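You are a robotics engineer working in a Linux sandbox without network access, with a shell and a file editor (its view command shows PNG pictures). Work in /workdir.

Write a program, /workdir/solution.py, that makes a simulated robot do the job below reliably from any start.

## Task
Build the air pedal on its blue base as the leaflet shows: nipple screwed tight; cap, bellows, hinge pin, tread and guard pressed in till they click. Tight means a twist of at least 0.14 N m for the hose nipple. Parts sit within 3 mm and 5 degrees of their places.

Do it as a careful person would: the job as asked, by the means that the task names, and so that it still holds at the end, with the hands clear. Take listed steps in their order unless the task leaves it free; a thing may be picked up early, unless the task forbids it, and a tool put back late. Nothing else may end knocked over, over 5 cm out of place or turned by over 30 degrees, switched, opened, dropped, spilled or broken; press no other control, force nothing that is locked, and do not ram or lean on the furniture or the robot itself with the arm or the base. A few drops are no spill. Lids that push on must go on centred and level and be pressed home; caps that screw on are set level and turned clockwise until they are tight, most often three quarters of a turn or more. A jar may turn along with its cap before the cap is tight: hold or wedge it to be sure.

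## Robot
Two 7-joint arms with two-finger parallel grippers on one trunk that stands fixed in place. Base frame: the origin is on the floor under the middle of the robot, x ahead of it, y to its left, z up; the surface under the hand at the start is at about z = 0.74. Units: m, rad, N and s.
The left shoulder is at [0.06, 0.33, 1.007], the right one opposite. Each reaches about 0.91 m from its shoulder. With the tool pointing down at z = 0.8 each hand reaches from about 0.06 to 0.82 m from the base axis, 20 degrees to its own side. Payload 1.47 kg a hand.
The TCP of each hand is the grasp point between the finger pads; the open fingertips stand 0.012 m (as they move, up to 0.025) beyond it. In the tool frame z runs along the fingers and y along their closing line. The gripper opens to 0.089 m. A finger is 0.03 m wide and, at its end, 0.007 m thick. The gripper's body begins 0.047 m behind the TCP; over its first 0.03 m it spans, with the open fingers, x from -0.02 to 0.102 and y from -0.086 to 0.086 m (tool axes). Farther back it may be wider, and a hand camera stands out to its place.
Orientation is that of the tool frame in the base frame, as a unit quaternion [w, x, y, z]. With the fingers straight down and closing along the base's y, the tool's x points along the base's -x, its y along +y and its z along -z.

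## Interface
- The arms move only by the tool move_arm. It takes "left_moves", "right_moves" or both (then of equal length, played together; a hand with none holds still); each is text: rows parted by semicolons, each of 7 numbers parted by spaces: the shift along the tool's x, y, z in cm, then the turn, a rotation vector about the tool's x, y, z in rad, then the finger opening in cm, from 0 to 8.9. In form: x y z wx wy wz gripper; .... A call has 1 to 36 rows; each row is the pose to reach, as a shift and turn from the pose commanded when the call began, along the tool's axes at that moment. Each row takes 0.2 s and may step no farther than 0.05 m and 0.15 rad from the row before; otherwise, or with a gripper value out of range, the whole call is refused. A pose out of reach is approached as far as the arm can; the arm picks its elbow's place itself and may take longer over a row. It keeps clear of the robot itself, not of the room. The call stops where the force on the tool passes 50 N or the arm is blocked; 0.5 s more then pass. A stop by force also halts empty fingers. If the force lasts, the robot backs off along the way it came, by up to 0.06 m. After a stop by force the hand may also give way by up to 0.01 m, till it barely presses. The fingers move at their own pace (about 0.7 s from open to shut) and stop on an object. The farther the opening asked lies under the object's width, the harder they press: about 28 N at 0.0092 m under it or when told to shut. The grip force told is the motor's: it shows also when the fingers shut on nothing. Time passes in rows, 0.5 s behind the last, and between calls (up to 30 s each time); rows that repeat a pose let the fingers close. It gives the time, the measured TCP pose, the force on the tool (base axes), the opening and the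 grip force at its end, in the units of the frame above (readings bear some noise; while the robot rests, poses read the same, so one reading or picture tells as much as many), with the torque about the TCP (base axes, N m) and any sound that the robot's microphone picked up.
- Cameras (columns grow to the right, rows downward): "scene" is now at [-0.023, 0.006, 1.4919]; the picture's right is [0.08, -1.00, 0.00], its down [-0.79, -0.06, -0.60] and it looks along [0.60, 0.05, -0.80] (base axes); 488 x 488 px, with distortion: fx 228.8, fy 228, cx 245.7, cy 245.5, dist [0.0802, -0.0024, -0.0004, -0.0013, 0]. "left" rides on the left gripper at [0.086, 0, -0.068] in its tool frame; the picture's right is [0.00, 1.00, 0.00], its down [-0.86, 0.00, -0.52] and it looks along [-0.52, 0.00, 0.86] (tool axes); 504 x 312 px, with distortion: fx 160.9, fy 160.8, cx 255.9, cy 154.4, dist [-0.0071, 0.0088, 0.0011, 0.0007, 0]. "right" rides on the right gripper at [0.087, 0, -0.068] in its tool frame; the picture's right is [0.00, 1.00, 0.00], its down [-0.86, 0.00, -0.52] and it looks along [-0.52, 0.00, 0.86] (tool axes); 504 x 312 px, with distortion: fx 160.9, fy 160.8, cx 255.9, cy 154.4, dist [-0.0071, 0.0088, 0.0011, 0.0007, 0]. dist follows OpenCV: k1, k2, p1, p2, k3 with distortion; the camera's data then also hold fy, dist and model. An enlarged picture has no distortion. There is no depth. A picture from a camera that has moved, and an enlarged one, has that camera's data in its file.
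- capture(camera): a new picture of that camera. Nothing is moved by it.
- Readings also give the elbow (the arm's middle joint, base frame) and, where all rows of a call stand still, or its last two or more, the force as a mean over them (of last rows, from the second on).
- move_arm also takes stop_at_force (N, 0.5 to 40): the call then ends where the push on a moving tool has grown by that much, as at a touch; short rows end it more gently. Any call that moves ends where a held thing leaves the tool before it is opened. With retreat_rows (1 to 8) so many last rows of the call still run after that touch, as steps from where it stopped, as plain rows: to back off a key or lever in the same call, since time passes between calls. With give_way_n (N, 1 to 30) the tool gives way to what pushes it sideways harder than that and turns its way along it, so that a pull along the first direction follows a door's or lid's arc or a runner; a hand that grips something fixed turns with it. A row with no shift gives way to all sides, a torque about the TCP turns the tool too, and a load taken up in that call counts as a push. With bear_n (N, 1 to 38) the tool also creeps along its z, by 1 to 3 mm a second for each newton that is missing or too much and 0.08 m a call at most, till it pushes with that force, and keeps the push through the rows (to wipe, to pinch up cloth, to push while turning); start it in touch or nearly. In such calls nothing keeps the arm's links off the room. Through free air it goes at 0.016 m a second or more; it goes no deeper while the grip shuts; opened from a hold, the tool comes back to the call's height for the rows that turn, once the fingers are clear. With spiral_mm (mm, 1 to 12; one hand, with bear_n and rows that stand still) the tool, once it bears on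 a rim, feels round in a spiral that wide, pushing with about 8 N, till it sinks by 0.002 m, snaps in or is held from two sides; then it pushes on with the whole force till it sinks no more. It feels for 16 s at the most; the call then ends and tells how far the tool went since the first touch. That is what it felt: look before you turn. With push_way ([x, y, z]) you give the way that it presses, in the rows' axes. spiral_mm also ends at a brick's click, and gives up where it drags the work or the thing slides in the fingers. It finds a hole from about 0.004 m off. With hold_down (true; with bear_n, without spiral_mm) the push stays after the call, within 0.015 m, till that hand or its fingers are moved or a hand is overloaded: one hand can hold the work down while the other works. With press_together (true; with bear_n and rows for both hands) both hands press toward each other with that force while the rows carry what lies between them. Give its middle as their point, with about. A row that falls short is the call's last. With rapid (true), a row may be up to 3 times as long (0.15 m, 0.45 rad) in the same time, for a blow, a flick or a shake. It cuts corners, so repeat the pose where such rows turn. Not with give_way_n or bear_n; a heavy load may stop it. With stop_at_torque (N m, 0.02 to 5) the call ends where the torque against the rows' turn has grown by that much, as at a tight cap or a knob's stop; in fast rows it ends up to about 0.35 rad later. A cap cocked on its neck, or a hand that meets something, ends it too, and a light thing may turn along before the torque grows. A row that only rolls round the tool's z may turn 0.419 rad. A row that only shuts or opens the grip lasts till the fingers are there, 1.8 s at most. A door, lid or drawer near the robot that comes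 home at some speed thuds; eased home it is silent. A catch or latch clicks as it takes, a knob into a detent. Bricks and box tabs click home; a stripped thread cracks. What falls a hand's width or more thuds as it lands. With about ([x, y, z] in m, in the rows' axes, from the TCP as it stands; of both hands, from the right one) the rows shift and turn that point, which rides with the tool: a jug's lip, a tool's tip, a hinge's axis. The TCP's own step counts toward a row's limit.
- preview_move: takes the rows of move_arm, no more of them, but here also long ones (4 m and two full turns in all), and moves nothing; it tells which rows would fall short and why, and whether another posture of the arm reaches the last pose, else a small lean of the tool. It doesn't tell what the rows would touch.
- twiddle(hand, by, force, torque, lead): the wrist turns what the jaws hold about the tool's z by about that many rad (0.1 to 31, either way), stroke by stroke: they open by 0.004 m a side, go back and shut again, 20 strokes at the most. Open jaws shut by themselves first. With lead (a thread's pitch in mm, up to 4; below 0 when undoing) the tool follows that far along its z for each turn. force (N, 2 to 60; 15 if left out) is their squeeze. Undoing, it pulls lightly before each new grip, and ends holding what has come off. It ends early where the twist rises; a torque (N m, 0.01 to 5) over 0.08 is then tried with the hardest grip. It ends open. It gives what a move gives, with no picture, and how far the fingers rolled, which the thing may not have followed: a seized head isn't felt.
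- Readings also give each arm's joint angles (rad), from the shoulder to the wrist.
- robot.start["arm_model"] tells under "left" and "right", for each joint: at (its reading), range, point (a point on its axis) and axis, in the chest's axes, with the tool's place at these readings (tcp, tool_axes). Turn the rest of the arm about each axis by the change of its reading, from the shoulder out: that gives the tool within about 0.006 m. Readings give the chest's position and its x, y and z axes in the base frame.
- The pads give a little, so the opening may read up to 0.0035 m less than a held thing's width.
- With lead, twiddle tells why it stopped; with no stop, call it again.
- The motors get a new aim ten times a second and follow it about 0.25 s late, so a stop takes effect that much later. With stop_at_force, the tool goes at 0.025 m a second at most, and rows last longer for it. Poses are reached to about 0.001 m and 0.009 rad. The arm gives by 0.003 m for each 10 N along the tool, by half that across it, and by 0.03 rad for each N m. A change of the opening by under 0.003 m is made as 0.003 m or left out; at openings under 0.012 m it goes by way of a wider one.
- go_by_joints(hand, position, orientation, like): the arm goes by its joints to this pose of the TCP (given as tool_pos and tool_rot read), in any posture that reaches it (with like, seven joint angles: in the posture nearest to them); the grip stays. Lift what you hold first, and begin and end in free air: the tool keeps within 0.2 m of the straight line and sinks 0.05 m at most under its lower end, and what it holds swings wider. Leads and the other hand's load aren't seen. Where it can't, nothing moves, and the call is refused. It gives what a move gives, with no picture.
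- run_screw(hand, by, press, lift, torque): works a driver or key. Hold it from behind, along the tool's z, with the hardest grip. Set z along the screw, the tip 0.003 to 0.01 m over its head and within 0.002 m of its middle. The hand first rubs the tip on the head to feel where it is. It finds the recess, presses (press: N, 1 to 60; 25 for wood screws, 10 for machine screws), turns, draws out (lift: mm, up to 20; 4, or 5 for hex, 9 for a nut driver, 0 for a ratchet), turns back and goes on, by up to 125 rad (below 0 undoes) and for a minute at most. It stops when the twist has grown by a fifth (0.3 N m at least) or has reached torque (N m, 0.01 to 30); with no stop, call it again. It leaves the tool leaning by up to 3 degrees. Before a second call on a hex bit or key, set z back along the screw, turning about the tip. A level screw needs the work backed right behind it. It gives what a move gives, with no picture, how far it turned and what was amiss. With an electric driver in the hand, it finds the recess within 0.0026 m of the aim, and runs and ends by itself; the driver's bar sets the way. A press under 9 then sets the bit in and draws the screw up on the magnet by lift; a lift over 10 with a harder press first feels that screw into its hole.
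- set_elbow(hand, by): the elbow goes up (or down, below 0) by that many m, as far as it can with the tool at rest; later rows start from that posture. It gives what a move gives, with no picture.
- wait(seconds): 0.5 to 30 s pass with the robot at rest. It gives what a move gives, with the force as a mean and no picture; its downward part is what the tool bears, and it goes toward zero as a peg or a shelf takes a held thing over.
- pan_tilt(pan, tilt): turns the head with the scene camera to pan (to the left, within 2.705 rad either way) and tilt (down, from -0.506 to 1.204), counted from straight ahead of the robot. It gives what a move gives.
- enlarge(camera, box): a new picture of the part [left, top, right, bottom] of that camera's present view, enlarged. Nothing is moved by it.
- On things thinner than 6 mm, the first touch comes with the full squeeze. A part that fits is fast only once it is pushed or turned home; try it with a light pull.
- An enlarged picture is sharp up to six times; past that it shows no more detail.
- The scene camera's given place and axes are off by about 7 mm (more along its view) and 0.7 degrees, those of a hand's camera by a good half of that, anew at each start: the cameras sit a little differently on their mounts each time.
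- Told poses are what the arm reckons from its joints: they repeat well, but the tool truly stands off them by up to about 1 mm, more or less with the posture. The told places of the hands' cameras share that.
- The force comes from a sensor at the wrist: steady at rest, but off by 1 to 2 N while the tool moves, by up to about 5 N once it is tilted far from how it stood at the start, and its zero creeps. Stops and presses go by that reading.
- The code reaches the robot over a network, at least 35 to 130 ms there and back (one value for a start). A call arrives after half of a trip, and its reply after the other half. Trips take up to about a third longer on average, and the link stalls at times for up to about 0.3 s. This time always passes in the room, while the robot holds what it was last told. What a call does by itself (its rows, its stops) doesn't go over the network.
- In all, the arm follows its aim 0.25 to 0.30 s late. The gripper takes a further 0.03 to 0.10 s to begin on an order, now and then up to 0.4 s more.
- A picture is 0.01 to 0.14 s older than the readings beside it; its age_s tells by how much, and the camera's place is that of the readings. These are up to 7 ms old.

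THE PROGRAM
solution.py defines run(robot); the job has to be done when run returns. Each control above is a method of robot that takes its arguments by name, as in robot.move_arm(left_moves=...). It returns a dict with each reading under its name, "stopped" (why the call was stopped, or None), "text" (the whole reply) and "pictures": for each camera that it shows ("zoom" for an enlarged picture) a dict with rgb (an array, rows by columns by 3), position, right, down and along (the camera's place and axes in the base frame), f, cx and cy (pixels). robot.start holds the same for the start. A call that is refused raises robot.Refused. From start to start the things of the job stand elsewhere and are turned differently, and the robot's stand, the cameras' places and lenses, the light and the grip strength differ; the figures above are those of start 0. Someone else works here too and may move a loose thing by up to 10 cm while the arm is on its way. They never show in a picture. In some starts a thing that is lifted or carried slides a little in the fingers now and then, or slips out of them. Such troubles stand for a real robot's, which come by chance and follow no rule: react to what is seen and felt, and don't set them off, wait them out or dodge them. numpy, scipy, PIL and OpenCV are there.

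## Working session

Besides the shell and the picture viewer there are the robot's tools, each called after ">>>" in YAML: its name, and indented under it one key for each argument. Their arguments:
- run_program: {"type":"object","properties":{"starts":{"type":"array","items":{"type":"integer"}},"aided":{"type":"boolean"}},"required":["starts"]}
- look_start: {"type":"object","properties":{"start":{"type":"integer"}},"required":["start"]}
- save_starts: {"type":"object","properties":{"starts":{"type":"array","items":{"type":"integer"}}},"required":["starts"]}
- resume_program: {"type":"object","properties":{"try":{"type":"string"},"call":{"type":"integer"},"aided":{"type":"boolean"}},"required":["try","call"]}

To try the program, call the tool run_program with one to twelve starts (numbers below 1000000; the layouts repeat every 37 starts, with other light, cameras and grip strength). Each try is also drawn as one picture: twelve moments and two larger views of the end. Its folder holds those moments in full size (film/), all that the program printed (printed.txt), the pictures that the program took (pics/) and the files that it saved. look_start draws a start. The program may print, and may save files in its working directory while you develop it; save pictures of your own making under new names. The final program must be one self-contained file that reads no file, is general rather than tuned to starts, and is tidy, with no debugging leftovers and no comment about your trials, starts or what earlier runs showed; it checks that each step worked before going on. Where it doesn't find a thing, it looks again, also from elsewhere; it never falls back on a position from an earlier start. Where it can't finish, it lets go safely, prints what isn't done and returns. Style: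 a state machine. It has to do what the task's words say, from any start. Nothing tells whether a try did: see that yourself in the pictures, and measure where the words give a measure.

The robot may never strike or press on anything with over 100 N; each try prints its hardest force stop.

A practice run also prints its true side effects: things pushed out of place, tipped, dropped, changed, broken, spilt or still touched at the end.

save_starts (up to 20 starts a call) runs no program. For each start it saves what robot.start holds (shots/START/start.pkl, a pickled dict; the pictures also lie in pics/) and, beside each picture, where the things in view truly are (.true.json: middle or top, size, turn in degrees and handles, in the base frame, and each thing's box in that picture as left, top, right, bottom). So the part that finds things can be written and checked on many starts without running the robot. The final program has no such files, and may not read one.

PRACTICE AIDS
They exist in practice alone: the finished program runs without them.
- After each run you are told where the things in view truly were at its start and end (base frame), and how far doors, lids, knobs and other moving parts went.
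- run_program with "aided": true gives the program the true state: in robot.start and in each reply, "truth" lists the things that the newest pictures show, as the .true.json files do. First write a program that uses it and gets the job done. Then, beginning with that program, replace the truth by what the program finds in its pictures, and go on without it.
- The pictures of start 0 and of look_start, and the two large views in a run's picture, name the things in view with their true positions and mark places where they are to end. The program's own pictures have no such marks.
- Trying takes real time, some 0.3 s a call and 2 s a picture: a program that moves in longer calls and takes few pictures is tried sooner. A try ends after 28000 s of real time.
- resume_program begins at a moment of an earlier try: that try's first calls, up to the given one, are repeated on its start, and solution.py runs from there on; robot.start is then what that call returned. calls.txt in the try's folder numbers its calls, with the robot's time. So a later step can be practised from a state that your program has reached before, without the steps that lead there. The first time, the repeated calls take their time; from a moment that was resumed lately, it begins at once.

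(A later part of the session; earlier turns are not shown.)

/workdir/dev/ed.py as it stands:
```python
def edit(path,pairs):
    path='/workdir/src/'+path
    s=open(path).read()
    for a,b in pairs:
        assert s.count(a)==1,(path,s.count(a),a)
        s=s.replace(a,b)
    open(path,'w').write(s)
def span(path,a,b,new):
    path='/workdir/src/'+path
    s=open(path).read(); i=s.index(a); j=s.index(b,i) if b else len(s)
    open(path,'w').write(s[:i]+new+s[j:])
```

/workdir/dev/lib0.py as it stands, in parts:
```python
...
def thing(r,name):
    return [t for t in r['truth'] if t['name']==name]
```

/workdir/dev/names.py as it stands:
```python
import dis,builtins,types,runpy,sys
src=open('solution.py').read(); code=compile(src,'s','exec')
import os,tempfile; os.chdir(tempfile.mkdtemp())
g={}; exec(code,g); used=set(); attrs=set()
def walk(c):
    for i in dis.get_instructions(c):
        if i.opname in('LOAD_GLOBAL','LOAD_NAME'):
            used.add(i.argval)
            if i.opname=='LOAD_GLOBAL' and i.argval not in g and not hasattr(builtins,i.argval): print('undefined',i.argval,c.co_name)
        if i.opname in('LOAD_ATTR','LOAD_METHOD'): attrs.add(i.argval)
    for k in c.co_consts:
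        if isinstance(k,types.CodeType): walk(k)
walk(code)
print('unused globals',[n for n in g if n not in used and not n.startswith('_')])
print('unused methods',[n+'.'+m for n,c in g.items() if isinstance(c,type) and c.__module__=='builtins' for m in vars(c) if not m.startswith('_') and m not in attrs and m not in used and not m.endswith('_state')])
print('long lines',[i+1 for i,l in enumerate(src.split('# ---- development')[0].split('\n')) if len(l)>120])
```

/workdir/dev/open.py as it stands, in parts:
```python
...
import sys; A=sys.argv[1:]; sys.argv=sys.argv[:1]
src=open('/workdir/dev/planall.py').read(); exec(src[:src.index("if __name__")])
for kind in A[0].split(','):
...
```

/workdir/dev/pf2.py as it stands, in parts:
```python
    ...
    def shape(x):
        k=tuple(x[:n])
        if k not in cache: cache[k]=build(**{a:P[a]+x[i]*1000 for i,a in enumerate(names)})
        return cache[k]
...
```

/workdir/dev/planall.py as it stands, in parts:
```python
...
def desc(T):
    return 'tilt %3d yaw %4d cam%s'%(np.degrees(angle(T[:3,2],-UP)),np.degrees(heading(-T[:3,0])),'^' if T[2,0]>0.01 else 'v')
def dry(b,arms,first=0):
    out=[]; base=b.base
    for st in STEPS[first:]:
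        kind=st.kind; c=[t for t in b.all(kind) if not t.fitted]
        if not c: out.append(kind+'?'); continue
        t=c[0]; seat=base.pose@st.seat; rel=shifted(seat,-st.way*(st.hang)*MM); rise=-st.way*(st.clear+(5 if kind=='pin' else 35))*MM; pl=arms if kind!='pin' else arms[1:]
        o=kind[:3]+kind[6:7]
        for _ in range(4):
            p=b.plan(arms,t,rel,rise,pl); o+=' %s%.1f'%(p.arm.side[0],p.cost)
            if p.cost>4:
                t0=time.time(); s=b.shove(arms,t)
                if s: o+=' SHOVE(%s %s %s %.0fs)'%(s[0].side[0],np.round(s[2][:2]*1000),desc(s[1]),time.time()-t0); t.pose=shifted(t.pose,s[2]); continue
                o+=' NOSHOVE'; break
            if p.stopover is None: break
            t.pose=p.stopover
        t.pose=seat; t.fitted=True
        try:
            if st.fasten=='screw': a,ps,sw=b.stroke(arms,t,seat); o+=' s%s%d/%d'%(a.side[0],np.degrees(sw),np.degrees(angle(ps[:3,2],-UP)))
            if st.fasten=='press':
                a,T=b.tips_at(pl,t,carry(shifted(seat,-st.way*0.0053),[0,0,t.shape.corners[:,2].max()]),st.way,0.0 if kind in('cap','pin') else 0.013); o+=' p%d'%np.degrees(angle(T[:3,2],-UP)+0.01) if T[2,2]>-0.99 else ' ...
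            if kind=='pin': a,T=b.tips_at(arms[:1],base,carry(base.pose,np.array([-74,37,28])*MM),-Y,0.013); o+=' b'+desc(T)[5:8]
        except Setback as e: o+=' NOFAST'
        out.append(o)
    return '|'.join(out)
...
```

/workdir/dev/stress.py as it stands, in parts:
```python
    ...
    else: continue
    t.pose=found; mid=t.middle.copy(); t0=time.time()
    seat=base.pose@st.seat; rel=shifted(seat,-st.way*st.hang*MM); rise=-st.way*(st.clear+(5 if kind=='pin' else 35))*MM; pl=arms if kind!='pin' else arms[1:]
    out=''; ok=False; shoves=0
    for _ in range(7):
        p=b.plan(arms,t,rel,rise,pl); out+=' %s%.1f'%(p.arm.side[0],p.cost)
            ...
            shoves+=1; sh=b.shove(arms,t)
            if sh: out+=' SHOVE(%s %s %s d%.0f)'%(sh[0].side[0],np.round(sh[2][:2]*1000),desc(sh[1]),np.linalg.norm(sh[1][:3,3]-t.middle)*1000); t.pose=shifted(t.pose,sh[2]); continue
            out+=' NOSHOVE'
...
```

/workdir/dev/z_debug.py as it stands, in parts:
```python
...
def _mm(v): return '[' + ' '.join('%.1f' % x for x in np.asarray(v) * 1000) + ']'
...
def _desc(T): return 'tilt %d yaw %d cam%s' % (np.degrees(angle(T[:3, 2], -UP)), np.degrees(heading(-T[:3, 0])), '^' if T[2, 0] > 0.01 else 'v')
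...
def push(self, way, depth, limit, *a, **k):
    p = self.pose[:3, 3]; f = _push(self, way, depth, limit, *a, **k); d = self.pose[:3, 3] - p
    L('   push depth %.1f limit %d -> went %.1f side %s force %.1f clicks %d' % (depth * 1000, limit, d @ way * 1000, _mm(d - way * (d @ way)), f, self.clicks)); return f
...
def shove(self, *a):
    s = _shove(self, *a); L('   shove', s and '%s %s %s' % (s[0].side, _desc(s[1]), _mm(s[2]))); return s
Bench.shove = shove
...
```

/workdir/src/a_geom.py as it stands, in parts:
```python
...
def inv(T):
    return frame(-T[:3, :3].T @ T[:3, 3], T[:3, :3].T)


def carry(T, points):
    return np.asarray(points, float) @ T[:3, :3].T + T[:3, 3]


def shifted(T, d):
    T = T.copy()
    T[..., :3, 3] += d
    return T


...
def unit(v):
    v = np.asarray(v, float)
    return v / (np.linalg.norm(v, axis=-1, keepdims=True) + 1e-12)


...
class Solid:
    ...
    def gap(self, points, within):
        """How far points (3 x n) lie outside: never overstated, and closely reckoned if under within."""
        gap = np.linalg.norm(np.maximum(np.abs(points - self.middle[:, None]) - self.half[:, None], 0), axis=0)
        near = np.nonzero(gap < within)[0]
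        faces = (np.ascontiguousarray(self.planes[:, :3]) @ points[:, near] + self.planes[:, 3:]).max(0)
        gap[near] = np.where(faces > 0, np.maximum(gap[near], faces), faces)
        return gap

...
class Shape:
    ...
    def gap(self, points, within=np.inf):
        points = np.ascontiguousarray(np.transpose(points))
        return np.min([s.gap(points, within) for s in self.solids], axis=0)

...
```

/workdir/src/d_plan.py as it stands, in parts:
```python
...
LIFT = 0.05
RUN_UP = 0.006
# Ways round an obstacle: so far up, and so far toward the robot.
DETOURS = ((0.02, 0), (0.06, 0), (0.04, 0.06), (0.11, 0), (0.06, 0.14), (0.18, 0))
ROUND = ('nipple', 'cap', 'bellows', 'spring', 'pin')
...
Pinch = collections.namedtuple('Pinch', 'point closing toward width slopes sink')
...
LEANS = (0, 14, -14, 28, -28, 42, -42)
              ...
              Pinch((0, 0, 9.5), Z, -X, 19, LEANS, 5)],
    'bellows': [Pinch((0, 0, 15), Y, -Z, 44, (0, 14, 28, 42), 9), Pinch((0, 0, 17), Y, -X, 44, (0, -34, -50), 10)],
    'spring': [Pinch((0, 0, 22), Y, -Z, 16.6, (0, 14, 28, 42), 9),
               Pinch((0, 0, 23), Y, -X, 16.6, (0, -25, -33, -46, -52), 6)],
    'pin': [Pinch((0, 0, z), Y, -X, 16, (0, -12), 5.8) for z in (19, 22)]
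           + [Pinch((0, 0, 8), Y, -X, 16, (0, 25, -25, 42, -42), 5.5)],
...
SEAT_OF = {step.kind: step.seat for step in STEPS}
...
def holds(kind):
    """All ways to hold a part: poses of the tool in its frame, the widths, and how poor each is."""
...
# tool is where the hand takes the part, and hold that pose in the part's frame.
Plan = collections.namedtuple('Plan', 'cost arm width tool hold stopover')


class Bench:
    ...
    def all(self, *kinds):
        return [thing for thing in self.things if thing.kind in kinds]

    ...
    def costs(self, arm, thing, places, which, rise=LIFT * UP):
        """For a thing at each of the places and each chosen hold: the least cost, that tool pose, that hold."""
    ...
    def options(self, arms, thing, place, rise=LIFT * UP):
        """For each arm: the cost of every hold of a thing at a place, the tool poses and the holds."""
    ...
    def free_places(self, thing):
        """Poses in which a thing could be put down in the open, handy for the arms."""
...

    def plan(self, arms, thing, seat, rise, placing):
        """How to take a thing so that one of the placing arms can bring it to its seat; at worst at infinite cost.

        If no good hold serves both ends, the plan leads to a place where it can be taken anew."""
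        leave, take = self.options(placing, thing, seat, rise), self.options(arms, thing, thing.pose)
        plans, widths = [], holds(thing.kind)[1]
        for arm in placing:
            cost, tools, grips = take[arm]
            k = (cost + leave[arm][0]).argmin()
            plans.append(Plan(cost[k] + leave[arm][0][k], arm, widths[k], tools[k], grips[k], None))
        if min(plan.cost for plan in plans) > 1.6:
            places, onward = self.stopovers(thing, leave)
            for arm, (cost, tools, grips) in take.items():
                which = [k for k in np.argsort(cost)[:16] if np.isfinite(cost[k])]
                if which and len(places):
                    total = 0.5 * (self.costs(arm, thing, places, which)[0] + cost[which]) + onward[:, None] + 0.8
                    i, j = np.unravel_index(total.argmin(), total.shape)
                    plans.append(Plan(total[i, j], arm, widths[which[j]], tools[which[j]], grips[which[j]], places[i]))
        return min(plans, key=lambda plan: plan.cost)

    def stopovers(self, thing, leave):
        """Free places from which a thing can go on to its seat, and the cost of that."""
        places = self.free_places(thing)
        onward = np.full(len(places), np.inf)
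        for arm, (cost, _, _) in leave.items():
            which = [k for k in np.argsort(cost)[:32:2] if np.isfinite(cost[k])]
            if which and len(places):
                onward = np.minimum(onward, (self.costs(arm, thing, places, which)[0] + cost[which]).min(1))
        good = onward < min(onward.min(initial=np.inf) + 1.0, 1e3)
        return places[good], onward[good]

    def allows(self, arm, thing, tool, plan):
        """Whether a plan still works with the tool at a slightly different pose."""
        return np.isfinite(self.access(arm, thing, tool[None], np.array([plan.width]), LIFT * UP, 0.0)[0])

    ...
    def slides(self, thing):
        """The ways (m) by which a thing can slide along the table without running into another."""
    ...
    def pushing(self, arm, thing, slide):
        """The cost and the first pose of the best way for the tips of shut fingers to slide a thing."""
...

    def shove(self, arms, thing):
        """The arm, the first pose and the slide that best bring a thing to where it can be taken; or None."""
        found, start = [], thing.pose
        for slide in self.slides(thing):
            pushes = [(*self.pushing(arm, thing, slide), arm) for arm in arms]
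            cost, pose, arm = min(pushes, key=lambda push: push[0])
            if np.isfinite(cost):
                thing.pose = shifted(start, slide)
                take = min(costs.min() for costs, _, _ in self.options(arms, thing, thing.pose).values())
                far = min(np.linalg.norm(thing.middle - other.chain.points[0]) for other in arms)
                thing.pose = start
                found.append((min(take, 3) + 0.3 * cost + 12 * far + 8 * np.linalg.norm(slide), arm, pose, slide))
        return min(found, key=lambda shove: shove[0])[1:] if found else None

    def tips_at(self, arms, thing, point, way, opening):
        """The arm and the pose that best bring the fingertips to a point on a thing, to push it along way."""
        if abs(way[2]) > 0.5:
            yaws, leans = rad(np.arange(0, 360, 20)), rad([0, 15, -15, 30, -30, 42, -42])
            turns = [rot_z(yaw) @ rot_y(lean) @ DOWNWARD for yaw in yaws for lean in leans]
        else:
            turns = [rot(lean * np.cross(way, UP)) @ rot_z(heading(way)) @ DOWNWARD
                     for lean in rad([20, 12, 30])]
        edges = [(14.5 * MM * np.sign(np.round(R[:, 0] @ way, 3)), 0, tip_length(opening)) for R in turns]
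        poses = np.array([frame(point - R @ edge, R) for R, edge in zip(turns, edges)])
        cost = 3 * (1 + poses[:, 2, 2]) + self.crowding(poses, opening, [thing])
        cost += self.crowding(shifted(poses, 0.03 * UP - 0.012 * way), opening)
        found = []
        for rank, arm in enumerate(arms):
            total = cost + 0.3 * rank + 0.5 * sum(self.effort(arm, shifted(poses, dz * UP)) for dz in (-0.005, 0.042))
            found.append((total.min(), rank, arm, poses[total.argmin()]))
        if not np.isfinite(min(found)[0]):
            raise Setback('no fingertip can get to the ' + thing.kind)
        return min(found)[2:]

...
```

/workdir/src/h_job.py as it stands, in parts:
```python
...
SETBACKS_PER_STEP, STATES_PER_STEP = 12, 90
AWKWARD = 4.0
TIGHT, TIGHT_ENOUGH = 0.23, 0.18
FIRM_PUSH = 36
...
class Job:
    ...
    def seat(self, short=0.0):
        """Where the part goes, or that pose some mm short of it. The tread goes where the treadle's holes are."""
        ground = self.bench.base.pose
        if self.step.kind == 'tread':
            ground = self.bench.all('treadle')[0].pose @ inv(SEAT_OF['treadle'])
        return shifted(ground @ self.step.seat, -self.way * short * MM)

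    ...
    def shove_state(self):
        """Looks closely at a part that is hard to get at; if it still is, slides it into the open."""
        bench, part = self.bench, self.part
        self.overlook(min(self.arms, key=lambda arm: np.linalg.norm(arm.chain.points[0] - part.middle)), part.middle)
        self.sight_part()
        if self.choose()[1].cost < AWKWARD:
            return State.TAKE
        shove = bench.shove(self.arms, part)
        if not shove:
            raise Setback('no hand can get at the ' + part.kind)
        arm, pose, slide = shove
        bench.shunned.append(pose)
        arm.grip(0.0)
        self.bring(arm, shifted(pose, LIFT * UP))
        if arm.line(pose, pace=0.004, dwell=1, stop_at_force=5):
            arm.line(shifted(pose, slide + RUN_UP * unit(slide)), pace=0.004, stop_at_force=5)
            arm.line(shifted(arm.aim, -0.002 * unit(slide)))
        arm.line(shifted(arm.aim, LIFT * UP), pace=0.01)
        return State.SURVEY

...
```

```bash
cd /workdir && python3 - <<'E'
import sys; sys.path.insert(0,'dev')
from ed import *
span('d_plan.py','    def shove(self','    def tips_at(self','''    def shoves(self, arms, thing, wanted):
        """The ways to slide a thing so as to get at the wanted one: cost, whether it frees that, arm, pose, slide."""
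        start = thing.pose
        for slide in self.slides(thing):
            pushes = [(*self.pushing(arm, thing, slide), arm) for arm in arms]
            cost, pose, arm = min(pushes, key=lambda push: push[0])
            if np.isfinite(cost):
                thing.pose = shifted(start, slide)
                take = min(costs.min() for costs, _, _ in self.options(arms, wanted, wanted.pose).values())
                far = min(np.linalg.norm(wanted.middle - other.chain.points[0]) for other in arms)
                thing.pose = start
                yield Shove(min(take, 3) + 0.3 * cost + 12 * far + 8 * np.linalg.norm(slide), take < 3, arm, pose, slide)

    def shove(self, arms, thing):
        """The best way to slide a thing, or else a loose part next to it, so that it can be taken; or None."""
        found = list(self.shoves(arms, thing, thing))
        for other in self.all(*SEAT_OF):
            near = other.shape.gap(carry(inv(other.pose), thing.corners)).min() < 0.04
            if near and other is not thing and not other.fitted and not any(shove.frees for shove in found):
                found += [shove for shove in self.shoves(arms, other, thing) if shove.frees]
        return min(found, key=lambda shove: shove.cost, default=None)

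''')
edit('d_plan.py',[("""Plan = collections.namedtuple('Plan', 'cost arm width tool hold stopover')
""","""Plan = collections.namedtuple('Plan', 'cost arm width tool hold stopover')
Shove = collections.namedtuple('Shove', 'cost frees arm pose slide')
"""),
("""    'bellows': [Pinch((0, 0, 15), Y, -Z, 44, (0, 14, 28, 42), 9), Pinch((0, 0, 17), Y, -X, 44, (0, -34, -50), 10)],
""","""    'bellows': [Pinch((0, 0, 15), Y, -Z, 44, (0, 14, 28, 42), 9), Pinch((0, 0, 17), Y, -X, 44, (0, -34), 10),
                Pinch((6, 0, 15), Y, -Z, 44, (42, 50), 9)],
"""),
("""               Pinch((0, 0, 23), Y, -X, 16.6, (0, -25, -33, -46, -52), 6)],
""","""               Pinch((0, 0, 23), Y, -X, 16.6, (0, -25, -33, -46, -52), 6), Pinch((0, 0, 14.8), Z, -X, 29.5, LEANS, 5)],
""")])
edit('h_job.py',[("arm, pose, slide = shove\n","arm, pose, slide = shove.arm, shove.pose, shove.slide\n")])
s=open('dev/z_debug.py').read().replace("(s[0].side, _desc(s[1]), _mm(s[2]))","(s.arm.side, _desc(s.pose), _mm(s.slide) + str(s.frees))"); open('dev/z_debug.py','w').write(s)
s=open('dev/stress.py').read()
s=s.replace("""            if sh: out+=' SHOVE(%s %s %s d%.0f)'%(sh[0].side[0],np.round(sh[2][:2]*1000),desc(sh[1]),np.linalg.norm(sh[1][:3,3]-t.middle)*1000); t.pose=shifted(t.pose,sh[2]); continue""",
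"""            if sh:
                m=min([x for x in b.all(*SEAT_OF) if not x.fitted],key=lambda x:np.linalg.norm(np.cross(unit(sh.slide),x.middle-carry(sh.pose,(0,0,0.02)))[2:])+x.shape.gap(carry(inv(x.pose)@sh.pose,[(0,0,0.022)]))[0]+(9 if (x.middle-carry(sh.pose,(0,0,0.02)))@sh.slide<0 else 0))
                out+=' SHOVE(%s %s %s %s)'%(m.kind,sh.arm.side[0],np.round(sh.slide[:2]*1000),sh.frees); m.pose=shifted(m.pose,sh.slide); continue""")
s=s.replace("    t.pose=found; mid","    if len(A)>3 and str(n) not in A[3].split(','): continue\n    t.pose=found; mid")
open('dev/stress.py','w').write(s)
s=open('dev/planall.py').read().replace("(s[0].side[0],np.round(s[2][:2]*1000),desc(s[1]),time.time()-t0); t.pose=shifted(t.pose,s[2])","(s.arm.side[0],np.round(s.slide[:2]*1000),desc(s.pose),time.time()-t0); t.pose=shifted(t.pose,s.slide)"); open('dev/planall.py','w').write(s)
E
export OMP_NUM_THREADS=1 OPENBLAS_NUM_THREADS=1; python3 dev/open.py bellows,spring; (timeout 500 python3 dev/stress.py 1 90 nipple,cap,bellows,spring,pin,tread,guard,treadle 26,68,78,88 > /tmp/s1.txt 2>&1 &) ; timeout 500 python3 dev/stress.py 2 90 spring,nipple,cap 8,9,11,12,42,48,53,64 > /tmp/s2.txt 2>&1; cat /tmp/s1.txt /tmp/s2.txt | cut -c1-260
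```

```text
bellows 0 0  l0.0 tilt   0 yaw -112 camv
bellows 1 0  l0.8 tilt  40 yaw  180 camv
bellows 1 90  l0.7 tilt  48 yaw   89 cam^
bellows 1 180  r0.9 tilt  48 yaw  180 cam^
bellows 1 270  l0.7 tilt  48 yaw  -90 cam^
spring 0 0  l0.4 tilt  14 yaw  157 camv
spring 1 0  linf tilt  90 yaw  180 camv
spring 1 90  linf tilt  90 yaw  -90 camv
spring 1 180  linf tilt  90 yaw    0 camv
spring 1 270  linf tilt  90 yaw   89 camv
ok   26 4 bellows rest 1 by base [704. -18. 762.] 5s  linf SHOVE(bellows l [22. 12.] True) l0.7
ok   68 35 bellows rest 1 by board [ 640. -219.  762.] 39s  linf SHOVE(bellows r [-50.   0.] True) linf SHOVE(bellows r [-22.  12.] True) linf SHOVE(bellows r [-12.  22.] True) linf SHOVE(bellows r [-87. -50.] True) l0.8
FAIL 78 23 treadle rest 0 by board [ 617. -139.  753.] 9s  linf NOSHOVE
ok   88 31 cap rest 0 by guard [777. 339. 747.] 11s  linf SHOVE(guard l [ 43. -25.] True) l1.9 r1.0
ok   8 29 nipple rest 0 by guard [620. 213. 752.] 17s  linf SHOVE(guard l [ 0. 25.] True) l1.5 l0.8
FAIL 9 33 spring rest 1 by leaflet [751.  34. 748.] 39s  linf SHOVE(spring l [-12.  22.] True) linf SHOVE(spring l [-22.  12.] True) linf SHOVE(spring l [-25.  43.] True) linf SHOVE(spring l [-22.  12.] True) linf SHOVE(spring r [25.  0.] True) linf SHOVE(spri
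ok   11 21 nipple rest 0 by guard [660. 194. 752.] 17s  linf SHOVE(guard r [25. 43.] True) l2.0 r0.8
ok   12 14 cap rest 1 by guard [729. 294. 749.] 12s  linf SHOVE(guard l [ 13. -22.] True) l0.4
ok   42 25 nipple rest 2 by treadle [625. 153. 752.] 8s  linf SHOVE(treadle l [ 13. -22.] True) l1.7 l0.8
ok   48 20 cap rest 1 by guard [773. 460. 749.] 11s  linf SHOVE(guard l [ 43. -25.] True) l0.7
ok   53 8 spring rest 1 by treadle [764. 125. 748.] 34s  linf SHOVE(treadle l [-50.   0.] True) linf SHOVE(spring l [-50.  87.] True) linf SHOVE(spring l [-100.    0.] True) linf SHOVE(spring l [-75.   0.] True) r1.7 l0.4
FAIL 64 27 spring rest 1 by tread [555.  29. 748.] 7s  linf NOSHOVE
```

```bash
cd /workdir && python3 - <<'E'
import sys; sys.path.insert(0,'dev')
from ed import *
span('d_plan.py','''        if min(plan.cost for plan in plans) > 1.6:''','    def allows(self','''        if cheapest(plans).cost > 1.6:
            places = self.free_places(thing)
            onward = self.onward(thing, places, leave)
            good = onward < min(onward.min(initial=np.inf) + 1.0, 1e3)
            plans += self.stopovers(thing, take, places[good], onward[good])
            if cheapest(plans).cost > AWKWARD:
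                plans += self.stopovers(thing, take, places[~good], np.full(np.sum(~good), 2.0))
        return cheapest(plans)

    def onward(self, thing, places, leave):
        """The cost of bringing a thing from each place to its seat."""
        least = np.full(len(places), np.inf)
        for arm, (cost, _, _) in leave.items():
            which = [k for k in np.argsort(cost)[:32:2] if np.isfinite(cost[k])]
            if which and len(places):
                least = np.minimum(least, (self.costs(arm, thing, places, which)[0] + cost[which]).min(1))
        return least

    def stopovers(self, thing, take, places, onward):
        """For each arm, the best plan to bring a thing to one of the places."""
        widths = holds(thing.kind)[1]
        for arm, (cost, tools, grips) in take.items() if len(places) else ():
            which = [k for k in np.argsort(cost)[:max(16, 100 // len(places))] if np.isfinite(cost[k])]
            if which:
                total = 0.5 * (self.costs(arm, thing, places, which)[0] + cost[which]) + onward[:, None] + 0.8
                i, j = np.unravel_index(total.argmin(), total.shape)
                yield Plan(total[i, j], arm, widths[which[j]], tools[which[j]], grips[which[j]], places[i])

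''')
edit('d_plan.py',[("""Shove = collections.namedtuple('Shove', 'cost frees arm pose slide')
""","""Shove = collections.namedtuple('Shove', 'cost frees arm pose slide')


def cheapest(choices):
    return min(choices, key=lambda choice: choice.cost, default=None)
"""),("        return min(found, key=lambda shove: shove.cost, default=None)\n","        return cheapest(found)\n"),
("RUN_UP = 0.006\n","RUN_UP = 0.006\nAWKWARD = 4.0\n"),
("""                yield Shove(min(take, 3) + 0.3 * cost + 12 * far + 8 * np.linalg.norm(slide), take < 3, arm, pose, slide)
""","""                total = min(take, 3) + 0.3 * cost + 12 * far + 8 * np.linalg.norm(slide)
                yield Shove(total, take < 3, arm, pose, slide)
""")])
edit('h_job.py',[("AWKWARD = 4.0\n","")])
E
export OMP_NUM_THREADS=1 OPENBLAS_NUM_THREADS=1; python3 dev/open.py bellows,spring; (timeout 500 python3 dev/stress.py 3 120 > /tmp/s1.txt 2>&1 &) ; timeout 500 python3 dev/stress.py 2 90 spring,nipple,cap > /tmp/s2.txt 2>&1; grep -c ^ok /tmp/s?.txt; grep -h -v ^ok /tmp/s1.txt /tmp/s2.txt | cut -c1-260; grep -h " spring rest 1" /tmp/s?.txt | cut -c1-150
```

```text
bellows 0 0  l0.0 tilt   0 yaw -112 camv
bellows 1 0  l0.8 tilt  40 yaw  180 camv
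bellows 1 90  l0.7 tilt  48 yaw   89 cam^
bellows 1 180  r0.9 tilt  48 yaw  180 cam^
bellows 1 270  l0.7 tilt  48 yaw  -90 cam^
spring 0 0  l0.4 tilt  14 yaw  157 camv
spring 1 0  r1.5 tilt  52 yaw  180 cam^ l0.4 tilt  14 yaw  135 cam^
spring 1 90  r1.4 tilt  52 yaw  -90 cam^ l0.4 tilt  14 yaw  135 cam^
spring 1 180  r1.5 tilt  52 yaw  180 cam^ l0.4 tilt  14 yaw  135 cam^
spring 1 270  r1.4 tilt  52 yaw  -90 cam^ l0.4 tilt  14 yaw  135 cam^
/tmp/s1.txt:76
/tmp/s2.txt:52
FAIL 9 12 treadle rest 1 by base [501.  19. 769.] 61s  linf SHOVE(treadle l [-50.  87.] False) linf SHOVE(treadle l [-87.  50.] False) linf SHOVE(treadle r [-65.  38.] False) linf SHOVE(treadle r [ 0. 25.] False) linf SHOVE(treadle r [ 0. 25.] False) linf SHOV
FAIL 25 34 cap rest 2 by guard [675. 145. 749.] 77s  linf SHOVE(cap l [-43.  25.] True) linf SHOVE(cap l [ 0. 25.] True) linf SHOVE(cap l [-12.  22.] True) linf SHOVE(cap l [ 0. 25.] True) linf SHOVE(cap l [ 0. 25.] True) linf SHOVE(cap l [-87.  50.] True) lin
FAIL 77 11 treadle rest 0 by guard [797. 302. 753.] 4s  linf NOSHOVE
FAIL 1 3 cap rest 2 by spring [ 534. -241.  749.] 120s  linf SHOVE(cap r [-100.    0.] True) linf SHOVE(cap l [-100.    0.] True) linf SHOVE(cap l [-43. -25.] True) linf SHOVE(cap l [ -0. -25.] True) linf SHOVE(cap l [ -0. -25.] True) linf SHOVE(cap l [ 0. 25.
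FAIL 53 8 spring rest 1 by treadle [764. 125. 748.] 39s  linf SHOVE(treadle l [-50.   0.] True) l3.3 l2.9 l2.9 l2.9 l2.9 l2.9
FAIL 54 5 cap rest 2 by rest [481. 175. 749.] 114s  linf SHOVE(cap r [-87.  50.] True) linf SHOVE(cap r [-87.  50.] True) linf SHOVE(cap r [-12.  22.] True) linf SHOVE(cap r [ 0. 25.] True) linf SHOVE(cap r [ -0. -25.] True) linf SHOVE(cap r [ 0. 25.] True) li
ok   1 22 spring rest 1 by treadle [614. 263. 748.] 8s  linf SHOVE(spring l [13. 22.] True) l1.5 l0.4
ok   7 23 spring rest 1 by board [ 548. -328.  748.] 4s  r3.0 l1.4 l0.4
ok   44 31 spring rest 1 by spring [ 726. -301.  748.] 5s  r3.0 l1.4 r0.4
ok   82 6 spring rest 1 by treadle [647. 128. 748.] 7s  linf SHOVE(spring r [ -0. -25.] True) l1.5 l0.4
ok   9 33 spring rest 1 by leaflet [751.  34. 748.] 3s  l3.1 l1.4 l0.4
ok   13 36 spring rest 1 by treadle [465. 174. 748.] 4s  l3.3 l1.4 l0.4
ok   16 21 spring rest 1 by treadle [563.   9. 748.] 7s  l3.0 l1.4 l0.4
ok   24 6 spring rest 1 by pin [ 718. -278.  748.] 10s  linf SHOVE(spring r [-50.  87.] True) l1.4 l0.4
ok   35 29 spring rest 1 by base [682. -98. 748.] 2s  r2.9 l1.4 l0.4
ok   37 7 spring rest 1 by rest [510. 225. 748.] 2s  l1.5 l0.4
FAIL 53 8 spring rest 1 by treadle [764. 125. 748.] 39s  linf SHOVE(treadle l [-50.   0.] True) l3.3 l2.9 l2.9 l2.9 l2.9 l2.9
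```

```bash
cd /workdir && cat >> dev/stress.py <<'E'
    if len(A)>4:
        leave,take=b.options(pl,t,rel,rise),b.options(arms,t,t.pose); places=b.free_places(t); on=b.onward(t,places,leave)
        print('at',t.middle,t.pose[:3,2]); print([(np.round(p[:2,3],2).tolist(),round(o,1)) for p,o in zip(places,on) if np.isfinite(o)])
        for a in arms: print(a.side,np.round(take[a][0],1))
        for x in b.things: print(x.kind,x.middle)
E
python3 dev/stress.py 2 54 spring,nipple,cap 53 v
```

```text
FAIL 53 8 spring rest 1 by treadle [764. 125. 748.] 37s  linf SHOVE(treadle l [-50.   0.] True) l3.3 l2.9 l2.9 l2.9 l2.9 l2.9
at [0.45   0.3    0.7483] [ 1. -0.  0.]
[([0.45, 0.3], np.float64(0.4)), ([0.51, -0.21], np.float64(0.3))]
left [inf inf inf inf inf inf inf inf 0.1 0.1 0.3 1.1 0.3 inf inf inf inf inf 0.3 0.3 0.4 0.4 0.4 0.4 0.4 0.4 0.4 0.4 0.5 0.5 0.5 0.5]
right [inf inf inf inf inf inf inf inf inf inf 0.5 0.5 0.9 0.9 inf inf inf inf inf inf 0.4 0.6 0.6 0.4 0.4 0.5 0.5 0.4 0.5 0.7 0.7 0.5]
spring [0.45   0.3    0.7483]
spring [0.529 0.089 0.755]
treadle [0.6417 0.158  0.753 ]
nipple [0.773  0.05   0.7715]
cap [0.773  0.05   0.7844]
bellows [0.665  0.05   0.7655]
pin [ 0.708 -0.163  0.757]
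tread [0.49   0.167  0.7448]
guard [0.777 0.293 0.765]
rest [0.64  0.285 0.748]
base [0.694  0.05   0.7645]
leaflet [0.9655 0.05   0.8725]
```

```bash
cd /workdir && python3 - <<'E'
import sys; sys.path.insert(0,'dev')
from ed import *
span('d_plan.py','''    def plan(self''','    def stopovers(self','''    def plan(self, arms, thing, seat, rise, placing):
        """How to take a thing so that one of the placing arms can bring it to its seat; at worst at infinite cost.

        If no good hold serves both ends, the plan leads to a place where it can be taken anew, once or twice."""
        leave = {arm: option[0] for arm, option in self.options(placing, thing, seat, rise).items()}
        take, plans, widths = self.options(arms, thing, thing.pose), [], holds(thing.kind)[1]
        for arm in placing:
            cost, tools, grips = take[arm]
            k = (cost + leave[arm]).argmin()
            plans.append(Plan(cost[k] + leave[arm][k], arm, widths[k], tools[k], grips[k], None))
        if cheapest(plans).cost > 1.6:
            places, onward = self.handy_places(thing, leave)
            plans += self.stopovers(thing, take, places, onward)
            if cheapest(plans).cost > AWKWARD and len(places):
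                there = {arm: self.costs(arm, thing, places, np.arange(len(widths)))[0] for arm in arms}
                leave = {arm: (cost / 2 + onward[:, None]).min(0) for arm, cost in there.items()}
                plans += self.stopovers(thing, take, *self.handy_places(thing, leave, 1.5))
        return cheapest(plans)

    def handy_places(self, thing, leave, slack=1.0):
        """Free places from which a thing can go on, and the cost of that. leave: what each hold costs later."""
        places = self.free_places(thing)
        onward = np.full(len(places), np.inf)
        for arm, cost in leave.items():
            which = [k for k in np.argsort(cost)[:32:2] if np.isfinite(cost[k])]
            if which and len(places):
                onward = np.minimum(onward, (self.costs(arm, thing, places, which)[0] + cost[which]).min(1))
        good = onward < min(onward.min(initial=np.inf) + slack, 1e3)
        return places[good], onward[good]

''')
s=open('dev/stress.py').read(); s=s[:s.index("    if len(A)>4:")]; open('dev/stress.py','w').write(s)
E
export OMP_NUM_THREADS=1 OPENBLAS_NUM_THREADS=1; sed -i 's/for _ in range(7):/for _ in range(6):/' dev/stress.py; (timeout 550 python3 dev/stress.py 4 120 spring > /tmp/s1.txt 2>&1 &) ; timeout 550 python3 dev/stress.py 2 90 spring,nipple,cap 53,9,13,16,24,35,8,11,12,42 > /tmp/s2.txt 2>&1;  timeout 350 python3 dev/stress.py 5 90 pin,guard,nipple,tread >> /tmp/s2.txt; grep -c ^ok /tmp/s?.txt; grep -h -v ^ok /tmp/s1.txt /tmp/s2.txt | cut -c1-260; grep -h " spring rest 1" /tmp/s?.txt | cut -c1-150
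```

```text
/tmp/s1.txt:107
/tmp/s2.txt:89
FAIL 84 33 spring rest 1 by treadle [752. 172. 748.] 40s  linf SHOVE(spring l [ 0. 25.] True) linf SHOVE(spring l [ 0. 25.] True) linf SHOVE(spring l [-25.  43.] True) linf SHOVE(spring l [-43. -25.] True) linf SHOVE(spring l [-50.   0.] True) linf SHOVE(sprin
FAIL 9 33 spring rest 1 by leaflet [751.  34. 748.] 43s  linf SHOVE(spring l [-12.  22.] True) linf SHOVE(spring l [-22.  12.] True) linf SHOVE(spring l [-25.  43.] True) linf SHOVE(spring l [-22.  12.] True) linf SHOVE(spring r [25.  0.] True) linf SHOVE(spri
ok   0 26 spring rest 1 by board [ 604. -319.  748.] 2s  r1.4 l0.4
ok   1 2 spring rest 1 by treadle [762.  24. 748.] 13s  linf SHOVE(treadle l [ 0. 50.] True) r1.5 l1.4 r0.4
ok   2 8 spring rest 1 by base [712. -24. 748.] 29s  linf SHOVE(spring r [-100.    0.] True) linf SHOVE(spring r [-87. -50.] True) l1.4 l0.4
ok   3 15 spring rest 1 by board [ 765. -345.  748.] 6s  r1.5 l1.4 l0.4
ok   5 7 spring rest 1 by base [484. -50. 748.] 13s  linf SHOVE(spring r [ -0. -75.] True) r1.4 l0.4
ok   6 18 spring rest 1 by pin [ 737. -133.  748.] 37s  linf SHOVE(spring r [22. 12.] True) linf SHOVE(spring r [-100.    0.] True) r1.5 l0.4
ok   7 21 spring rest 1 by treadle [712.  -2. 748.] 4s  r2.3 r1.4 l0.4
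ok   12 11 spring rest 1 by base [559. 129. 748.] 2s  l1.4 l0.4
ok   14 26 spring rest 1 by guard [765. 259. 748.] 5s  l1.6 l1.4 l0.4
ok   15 9 spring rest 1 by spring [508. -84. 748.] 14s  linf SHOVE(spring l [ 22. -13.] True) r1.5 l1.4 l0.4
ok   16 15 spring rest 1 by board [ 660. -405.  748.] 6s  r1.6 l1.4 l0.4
ok   17 25 spring rest 1 by rest [592. 183. 748.] 2s  r1.5 l0.4
ok   20 12 spring rest 1 by base [735. -47. 748.] 2s  r1.5 l0.4
ok   21 14 spring rest 1 by spring [437. -25. 748.] 7s  l1.6 r1.4 l0.4
ok   22 28 spring rest 1 by tread [453.  86. 748.] 4s  l1.5 l1.4 l0.4
ok   24 17 spring rest 1 by guard [627. 402. 748.] 5s  l2.6 l1.4 l0.4
ok   27 33 spring rest 1 by board [ 669. -220.  748.] 17s  linf SHOVE(spring r [-87. -50.] True) l1.4 l0.4
ok   28 7 spring rest 1 by base [682. -97. 748.] 14s  linf SHOVE(spring r [-38. -65.] True) r1.4 l0.4
ok   29 12 spring rest 1 by tread [465. 262. 748.] 2s  l1.7 l0.4
ok   31 2 spring rest 1 by base [576. -11. 748.] 2s  l1.4 r0.4
ok   32 29 spring rest 1 by base [ 624. -129.  748.] 2s  r1.4 l0.4
ok   39 16 spring rest 1 by board [ 726. -238.  748.] 5s  r1.7 l1.4 l0.4
ok   40 26 spring rest 1 by base [478. -73. 748.] 17s  linf SHOVE(spring l [-50. -87.] True) l1.4 l0.4
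ok   42 26 spring rest 1 by board [ 680. -171.  748.] 4s  r2.3 l1.4 l0.4
ok   43 21 spring rest 1 by guard [683. 129. 748.] 13s  linf SHOVE(spring r [50.  0.] True) l1.5 r1.4 l0.4
ok   46 9 spring rest 1 by board [ 599. -224.  748.] 5s  r1.7 l1.4 l0.4
ok   47 15 spring rest 1 by base [577.  28. 748.] 14s  linf SHOVE(spring l [-87.  50.] True) r1.4 l0.4
ok   48 25 spring rest 1 by guard [750. 332. 748.] 4s  l1.5 l1.4 l0.4
ok   49 13 spring rest 1 by tread [477. 227. 748.] 4s  l2.1 r1.4 l0.4
ok   51 3 spring rest 1 by base [695.  21. 748.] 4s  l1.8 l1.4 l0.4
ok   53 32 spring rest 1 by board [ 779. -257.  748.] 6s  r1.7 l1.4 l0.4
ok   57 4 spring rest 1 by board [ 657. -348.  748.] 5s  r1.6 l1.4 r0.5
ok   58 22 spring rest 1 by leaflet [751. -28. 748.] 9s  linf SHOVE(spring l [-13. -22.] True) r1.4 l0.4
ok   62 36 spring rest 1 by spring [552. -78. 748.] 7s  l1.6 r1.4 l0.4
ok   65 35 spring rest 1 by base [525.  92. 748.] 1s  l1.5 l0.4
ok   66 3 spring rest 1 by rest [659. 344. 748.] 4s  l1.6 l1.4 l0.4
ok   68 10 spring rest 1 by base [800. -80. 748.] 11s  linf SHOVE(spring r [-38. -65.] True) l1.5 r0.4
ok   71 28 spring rest 1 by treadle [765. 377. 748.] 4s  l1.8 l1.4 l0.4
ok   79 14 spring rest 1 by board [ 682. -168.  748.] 6s  l1.8 r1.4 l0.4
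FAIL 84 33 spring rest 1 by treadle [752. 172. 748.] 40s  linf SHOVE(spring l [ 0. 25.] True) linf SHOVE(spring l [ 0. 25.] True) linf SHOVE(spring l 
ok   91 36 spring rest 1 by guard [800. 248. 748.] 14s  linf SHOVE(spring l [-87.  50.] True) l1.5 r1.4 l0.4
ok   92 11 spring rest 1 by spring [ 524. -157.  748.] 2s  r1.4 l0.4
ok   96 20 spring rest 1 by spring [527. -95. 748.] 5s  l1.5 r1.4 l0.4
ok   97 20 spring rest 1 by treadle [715. 289. 748.] 11s  linf SHOVE(treadle l [-43. -25.] True) l1.4 l0.4
ok   98 16 spring rest 1 by treadle [475. 222. 748.] 6s  r1.6 l1.4 l0.4
ok   99 20 spring rest 1 by tread [460. 408. 748.] 5s  l1.6 r1.4 l0.4
ok   100 21 spring rest 1 by board [ 683. -239.  748.] 3s  r1.7 r1.4 l0.4
ok   103 15 spring rest 1 by leaflet [ 759. -105.  748.] 4s  r2.2 l1.4 l0.4
ok   109 13 spring rest 1 by pin [ 648. -193.  748.] 1s  l1.4 l0.4
ok   110 23 spring rest 1 by rest [525. 200. 748.] 11s  linf SHOVE(spring r [ 0. 25.] True) l1.4 l1.4 l0.4
ok   118 21 spring rest 1 by tread [776. 100. 748.] 4s  l1.9 r1.4 l0.4
FAIL 9 33 spring rest 1 by leaflet [751.  34. 748.] 43s  linf SHOVE(spring l [-12.  22.] True) linf SHOVE(spring l [-22.  12.] True) linf SHOVE(spring
ok   13 36 spring rest 1 by treadle [465. 174. 748.] 5s  l1.9 r1.4 l0.4
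ok   16 21 spring rest 1 by treadle [563.   9. 748.] 6s  l1.6 r1.4 l0.4
ok   24 6 spring rest 1 by pin [ 718. -278.  748.] 12s  linf SHOVE(spring r [-50.  87.] True) l1.4 l0.4
ok   35 29 spring rest 1 by base [682. -98. 748.] 4s  r1.4 l1.4 l0.4
ok   53 8 spring rest 1 by treadle [764. 125. 748.] 45s  linf SHOVE(treadle l [-50.   0.] True) linf SHOVE(spring l [-50.  87.] True) linf SHOVE(sprin
```

```bash
cd /workdir && cp dev/stress.py /tmp/st.py && cat >> /tmp/st.py <<'E'
    leave={a:o[0] for a,o in b.options(pl,t,rel,rise).items()}; take=b.options(arms,t,t.pose); places,on=b.handy_places(t,leave)
    print('at',t.middle,t.pose[:3,2]); print([(np.round(p[:2,3],2).tolist(),round(o,1)) for p,o in zip(places,on) if np.isfinite(o)])
    for a in arms: print(a.side,np.round(take[a][0],1)); print(np.round(b.costs(a,t,places,np.arange(32))[0],1))
    for x in b.things: print(x.kind,x.middle)
E
sed -i 's/for _ in range(6):/for _ in range(1):/' /tmp/st.py; python3 /tmp/st.py 2 10 spring,nipple,cap 9
```

```text
FAIL 9 33 spring rest 1 by leaflet [751.  34. 748.] 8s  linf SHOVE(spring l [-12.  22.] True)
at [0.7382 0.0553 0.7483] [-0.9659 -0.2588  0.    ]
[([0.48, 0.18], np.float64(0.3)), ([0.51, -0.21], np.float64(0.3))]
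left [inf inf inf inf inf inf inf inf inf inf 0.3 0.3 inf 0.5 inf inf inf inf inf inf 0.9 0.9 0.9 0.9 0.8 0.9 0.9 0.8 0.8 0.9 0.9 0.8]
[[0.  0.  0.  0.  0.  0.  0.  0.  inf inf inf inf inf inf 0.1 inf 0.  0.  inf inf inf inf inf inf inf inf inf inf inf inf inf inf]
 [0.3 0.3 0.  0.  0.  0.  0.  0.  inf inf inf inf inf inf 0.1 inf 0.  0.  inf inf inf inf inf inf inf inf inf inf inf inf inf inf]]
right [inf inf inf inf inf inf inf inf inf inf 0.4 0.3 inf 0.5 inf inf inf inf inf inf inf inf inf inf inf inf inf inf inf inf inf inf]
[[0.  0.  0.  0.  0.  0.  0.  0.1 inf inf inf inf inf inf 0.1 inf 0.  0.  inf inf inf inf inf inf inf inf inf inf inf inf inf inf]
 [0.  0.  0.  0.  0.  0.  0.  0.  inf inf inf inf inf inf 0.1 inf 0.  0.  inf inf inf inf inf inf inf inf inf inf inf inf inf inf]]
spring [0.7382 0.0553 0.7483]
spring [0.728 0.119 0.755]
treadle [0.6673 0.189  0.753 ]
nipple [0.673  0.05   0.7715]
cap [0.673  0.05   0.7844]
bellows [0.565  0.05   0.7655]
pin [ 0.613 -0.125  0.757]
tread [0.381  0.251  0.7448]
guard [0.682 0.335 0.765]
rest [0.54  0.285 0.748]
base [0.594  0.05   0.7645]
board [ 0.645  -0.129   0.7505]
leaflet [0.8655 0.05   0.8725]
```

```bash
cd /workdir && cat >> /tmp/st.py <<'E'
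    P=b.free_places(t)
    for a in arms:
        c=b.costs(a,t,P,np.array([14,15,16,17]))[0]; print(a.side,[(np.round(p[:2,3],2).tolist(),np.round(x,1).tolist()) for p,x in zip(P,c) if np.isfinite(x).any()])
E
python3 /tmp/st.py 2 10 spring,nipple,cap 9 | tail -2
```

```text
left [([0.48, 0.18], [0.1, inf, 0.0, 0.0]), ([0.47, 0.18], [inf, 0.8, inf, inf]), ([0.47, 0.17], [inf, 0.3, inf, 0.5]), ([0.47, 0.17], [inf, 0.2, inf, 0.3]), ([0.48, 0.17], [inf, 0.3, inf, 0.4]), ([0.49, 0.17], [inf, 0.5, inf, 0.6]), ([0.49, 0.17], [inf, 0.9, inf, 0.9]), ([0.49, 0.18], [inf, 0.8, inf, inf]), ([0.49, 0.19], [inf, 0.3, inf, 0.5]), ([0.49, 0.19], [inf, 0.2, inf, 0.3]), ([0.48, 0.19], [inf, 0.3, inf, 0.4]), ([0.47, 0.19], [inf, 0.5, inf, 0.6]), ([0.47, 0.19], [inf, 0.9, inf, 0.9]), ([0.51, -0.21], [0.1, inf, 0.0, 0.0]), ([0.5, -0.21], [inf, 0.2, inf, 0.3]), ([0.5, -0.22], [inf, 0.4, inf, 0.6]), ([0.5, -0.22], [inf, 0.2, inf, 0.2]), ([0.51, -0.22], [inf, 0.2, inf, 0.3]), ([0.52, -0.22], [inf, 0.2, inf, 0.2]), ([0.52, -0.22], [inf, 0.2, inf, 0.2]), ([0.52, -0.21], [inf, 0.2, inf, 0.3]), ([0.52, -0.2], [inf, 0.4, inf, 0.6]), ([0.52, -0.2], [inf, 0.2, inf, 0.2]), ([0.51, -0.2], [inf, 0.2, inf, 0.3]), ([0.5, -0.2], [inf, 0.2, inf, 0.2]), ([0.5, -0.2], [inf, 0.2, inf, 0.2])]
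right [([0.48, 0.18], [0.1, inf, 0.0, 0.0]), ([0.47, 0.18], [inf, 0.4, inf, inf]), ([0.47, 0.17], [inf, 0.4, inf, 0.5]), ([0.47, 0.17], [inf, 0.7, inf, inf]), ([0.48, 0.17], [inf, 0.2, inf, 0.7]), ([0.49, 0.17], [inf, 0.2, inf, 0.3]), ([0.49, 0.18], [inf, 0.4, inf, inf]), ([0.49, 0.19], [inf, 0.4, inf, 0.5]), ([0.49, 0.19], [inf, 0.7, inf, inf]), ([0.48, 0.19], [inf, 0.2, inf, 0.7]), ([0.47, 0.19], [inf, 0.2, inf, 0.3]), ([0.51, -0.21], [0.1, inf, 0.0, 0.0]), ([0.5, -0.21], [inf, 0.7, inf, 0.7]), ([0.5, -0.22], [inf, 0.7, inf, 0.7]), ([0.5, -0.22], [inf, 0.3, inf, 0.4]), ([0.51, -0.22], [inf, 0.2, inf, 0.3]), ([0.52, -0.22], [inf, 0.3, inf, 0.4]), ([0.52, -0.22], [inf, 0.4, inf, 0.5]), ([0.52, -0.21], [inf, 0.7, inf, 0.7]), ([0.52, -0.2], [inf, 0.7, inf, 0.7]), ([0.52, -0.2], [inf, 0.3, inf, 0.4]), ([0.51, -0.2], [inf, 0.2, inf, 0.3]), ([0.5, -0.2], [inf, 0.3, inf, 0.4]), ([0.5, -0.2], [inf, 0.4, inf, 0.5])]
```

```bash
cd /workdir && sed -i 's/np.argsort(cost)\[:32:2\]/np.argsort(cost)[:32]/' src/d_plan.py && export OMP_NUM_THREADS=1 OPENBLAS_NUM_THREADS=1; (timeout 550 python3 dev/stress.py 4 120 spring 84,2,6,5,15,27 > /tmp/s1.txt 2>&1 ; timeout 400 python3 dev/planall.py 1 2 3 5 8 10 16 21 33 36 >> /tmp/s1.txt 2>&1) & timeout 550 python3 dev/stress.py 2 90 spring,nipple,cap 53,9,8,11,12,42 > /tmp/s2.txt 2>&1; wait; cat /tmp/s?.txt | cut -c1-260; bash dev/mk.sh dev/z_debug.py; python3 dev/names.py; grep -n "TAKE step 4\|SURVEY step 4" runs/040_start28/log.txt | head -3; sed -n 250,258p runs/040_start28/calls.txt | cut -c1-150
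```

```text
ok   2 8 spring rest 1 by base [712. -24. 748.] 6s  l1.8 l1.4 l0.4
ok   5 7 spring rest 1 by base [484. -50. 748.] 7s  r1.6 l1.4 l0.4
ok   6 18 spring rest 1 by pin [ 737. -133.  748.] 35s  linf SHOVE(spring r [22. 12.] True) linf SHOVE(spring r [-100.    0.] True) r1.5 l0.4
ok   15 9 spring rest 1 by spring [508. -84. 748.] 14s  linf SHOVE(spring l [ 22. -13.] True) r1.5 l1.4 l0.4
ok   27 33 spring rest 1 by board [ 669. -220.  748.] 4s  r1.5 l1.4 l0.4
ok   84 33 spring rest 1 by treadle [752. 172. 748.] 5s  l1.9 l1.4 l0.4
1 17s nip l0.9 sl150/0|cap r1.7 l1.0|bels l0.0|spr r1.5 l0.4|spr l1.1|tree l0.0|pin r0.5 p12 b 12|tre l0.4|gua l1.3 l0.7
2 12s nip r0.8 sr110/36|cap r1.2 p30|bels r0.0 p15|spr r0.4|spr l0.8|tree l0.2|pin r0.1 p12 b 12|tre r0.4 p15|gua l1.3 l0.7 p30
3 14s nip r1.5 l0.8 sl150/12|cap r1.2 p15|bels l0.0|spr r0.4|spr l0.8|tree l0.0|pin r0.5 p12 b 12|tre l0.4|gua l1.3 r0.7
5 9s nip r0.9 sr150/0|cap r1.4 p15|bels l0.0|spr l0.4|spr l0.8|tree l0.0|pin r0.5 p12 b 12|tre l0.4|gua l1.0
8 10s nip r0.8 sl119/36|cap r1.2 p30|bels l0.0|spr r0.8|spr l0.8|tree l0.2|pin r0.1 p12 b 12|tre l0.4|gua l0.7 p15
10 25s nip r1.5 l0.7 sr110/36|cap r1.7 l1.0 p30|bels l0.2 p15|spr r0.4|spr r1.2|tree l0.9 r0.1|pin r0.5 p12 b 12|tre l0.6 p15|gua l0.8 p30
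16 48s nip linf SHOVE(r [ 13. -22.] tilt  15 yaw   75 camv 13s) r1.4 sl130/12|cap l1.9 l1.0 p15|bels l0.3|spr l0.4|spr l0.8|tree r0.1|pin r0.5 p12 b 12|tre l0.4|gua l1.3 l0.7
21 57s nip r0.8 sr150/0|cap r1.2 p15|bels l0.0|spr r0.4|spr r0.8|tree l0.0|pin r0.5 p12 b 12|tre linf SHOVE(l [-100.    0.] tilt  42 yaw  127 cam^ 26s) l0.4|gua l0.2 p15
33 23s nip r1.7 l0.8 sl150/0|cap l1.3|bels l0.0|spr r0.5|spr l0.8|tree l0.2|pin r0.5 p12 b 12|tre r0.6|gua l1.0 l0.1
36 26s nip r1.8 l0.8 sl150/0|cap r1.2|bels l0.0|spr r0.4|spr l0.8|tree l0.1|pin r0.5 p12 b 12|tre l0.5|gua l1.4 l0.7
ok   8 29 nipple rest 0 by guard [620. 213. 752.] 22s  linf SHOVE(guard l [ 0. 25.] True) l1.4 l0.8
ok   9 33 spring rest 1 by leaflet [751.  34. 748.] 4s  l1.6 l1.4 l0.4
ok   11 21 nipple rest 0 by guard [660. 194. 752.] 24s  linf SHOVE(guard r [25. 43.] True) l1.6 l0.8
ok   12 14 cap rest 1 by guard [729. 294. 749.] 17s  linf SHOVE(guard l [ 13. -22.] True) l0.4
ok   42 25 nipple rest 2 by treadle [625. 153. 752.] 15s  linf SHOVE(treadle l [ 13. -22.] True) l1.7 r0.8
ok   53 8 spring rest 1 by treadle [764. 125. 748.] 16s  linf SHOVE(treadle l [-50.   0.] True) l1.9 l1.4 l0.4
unused globals ['run']
unused methods []
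long lines [338, 1343, 1704, 1834]
478:SURVEY step 4 spring  [calls 253 views 68 real 603s] l tilt 0 yaw 89 camv
481:TAKE step 4 spring  [calls 254 views 70 real 610s] l tilt 0 yaw 89 camv
500:SURVEY step 4 spring  [calls 264 views 71 real 652s] r tilt 42 yaw 68 camv
250 327.4 s move_arm
251 328.9 s move_arm
252 330.8 s go_by_joints
253 330.9 s enlarge
254 331.0 s enlarge
255 333.6 s move_arm
256 336.4 s go_by_joints
257 338.1 s go_by_joints
258 339.0 s move_arm
```

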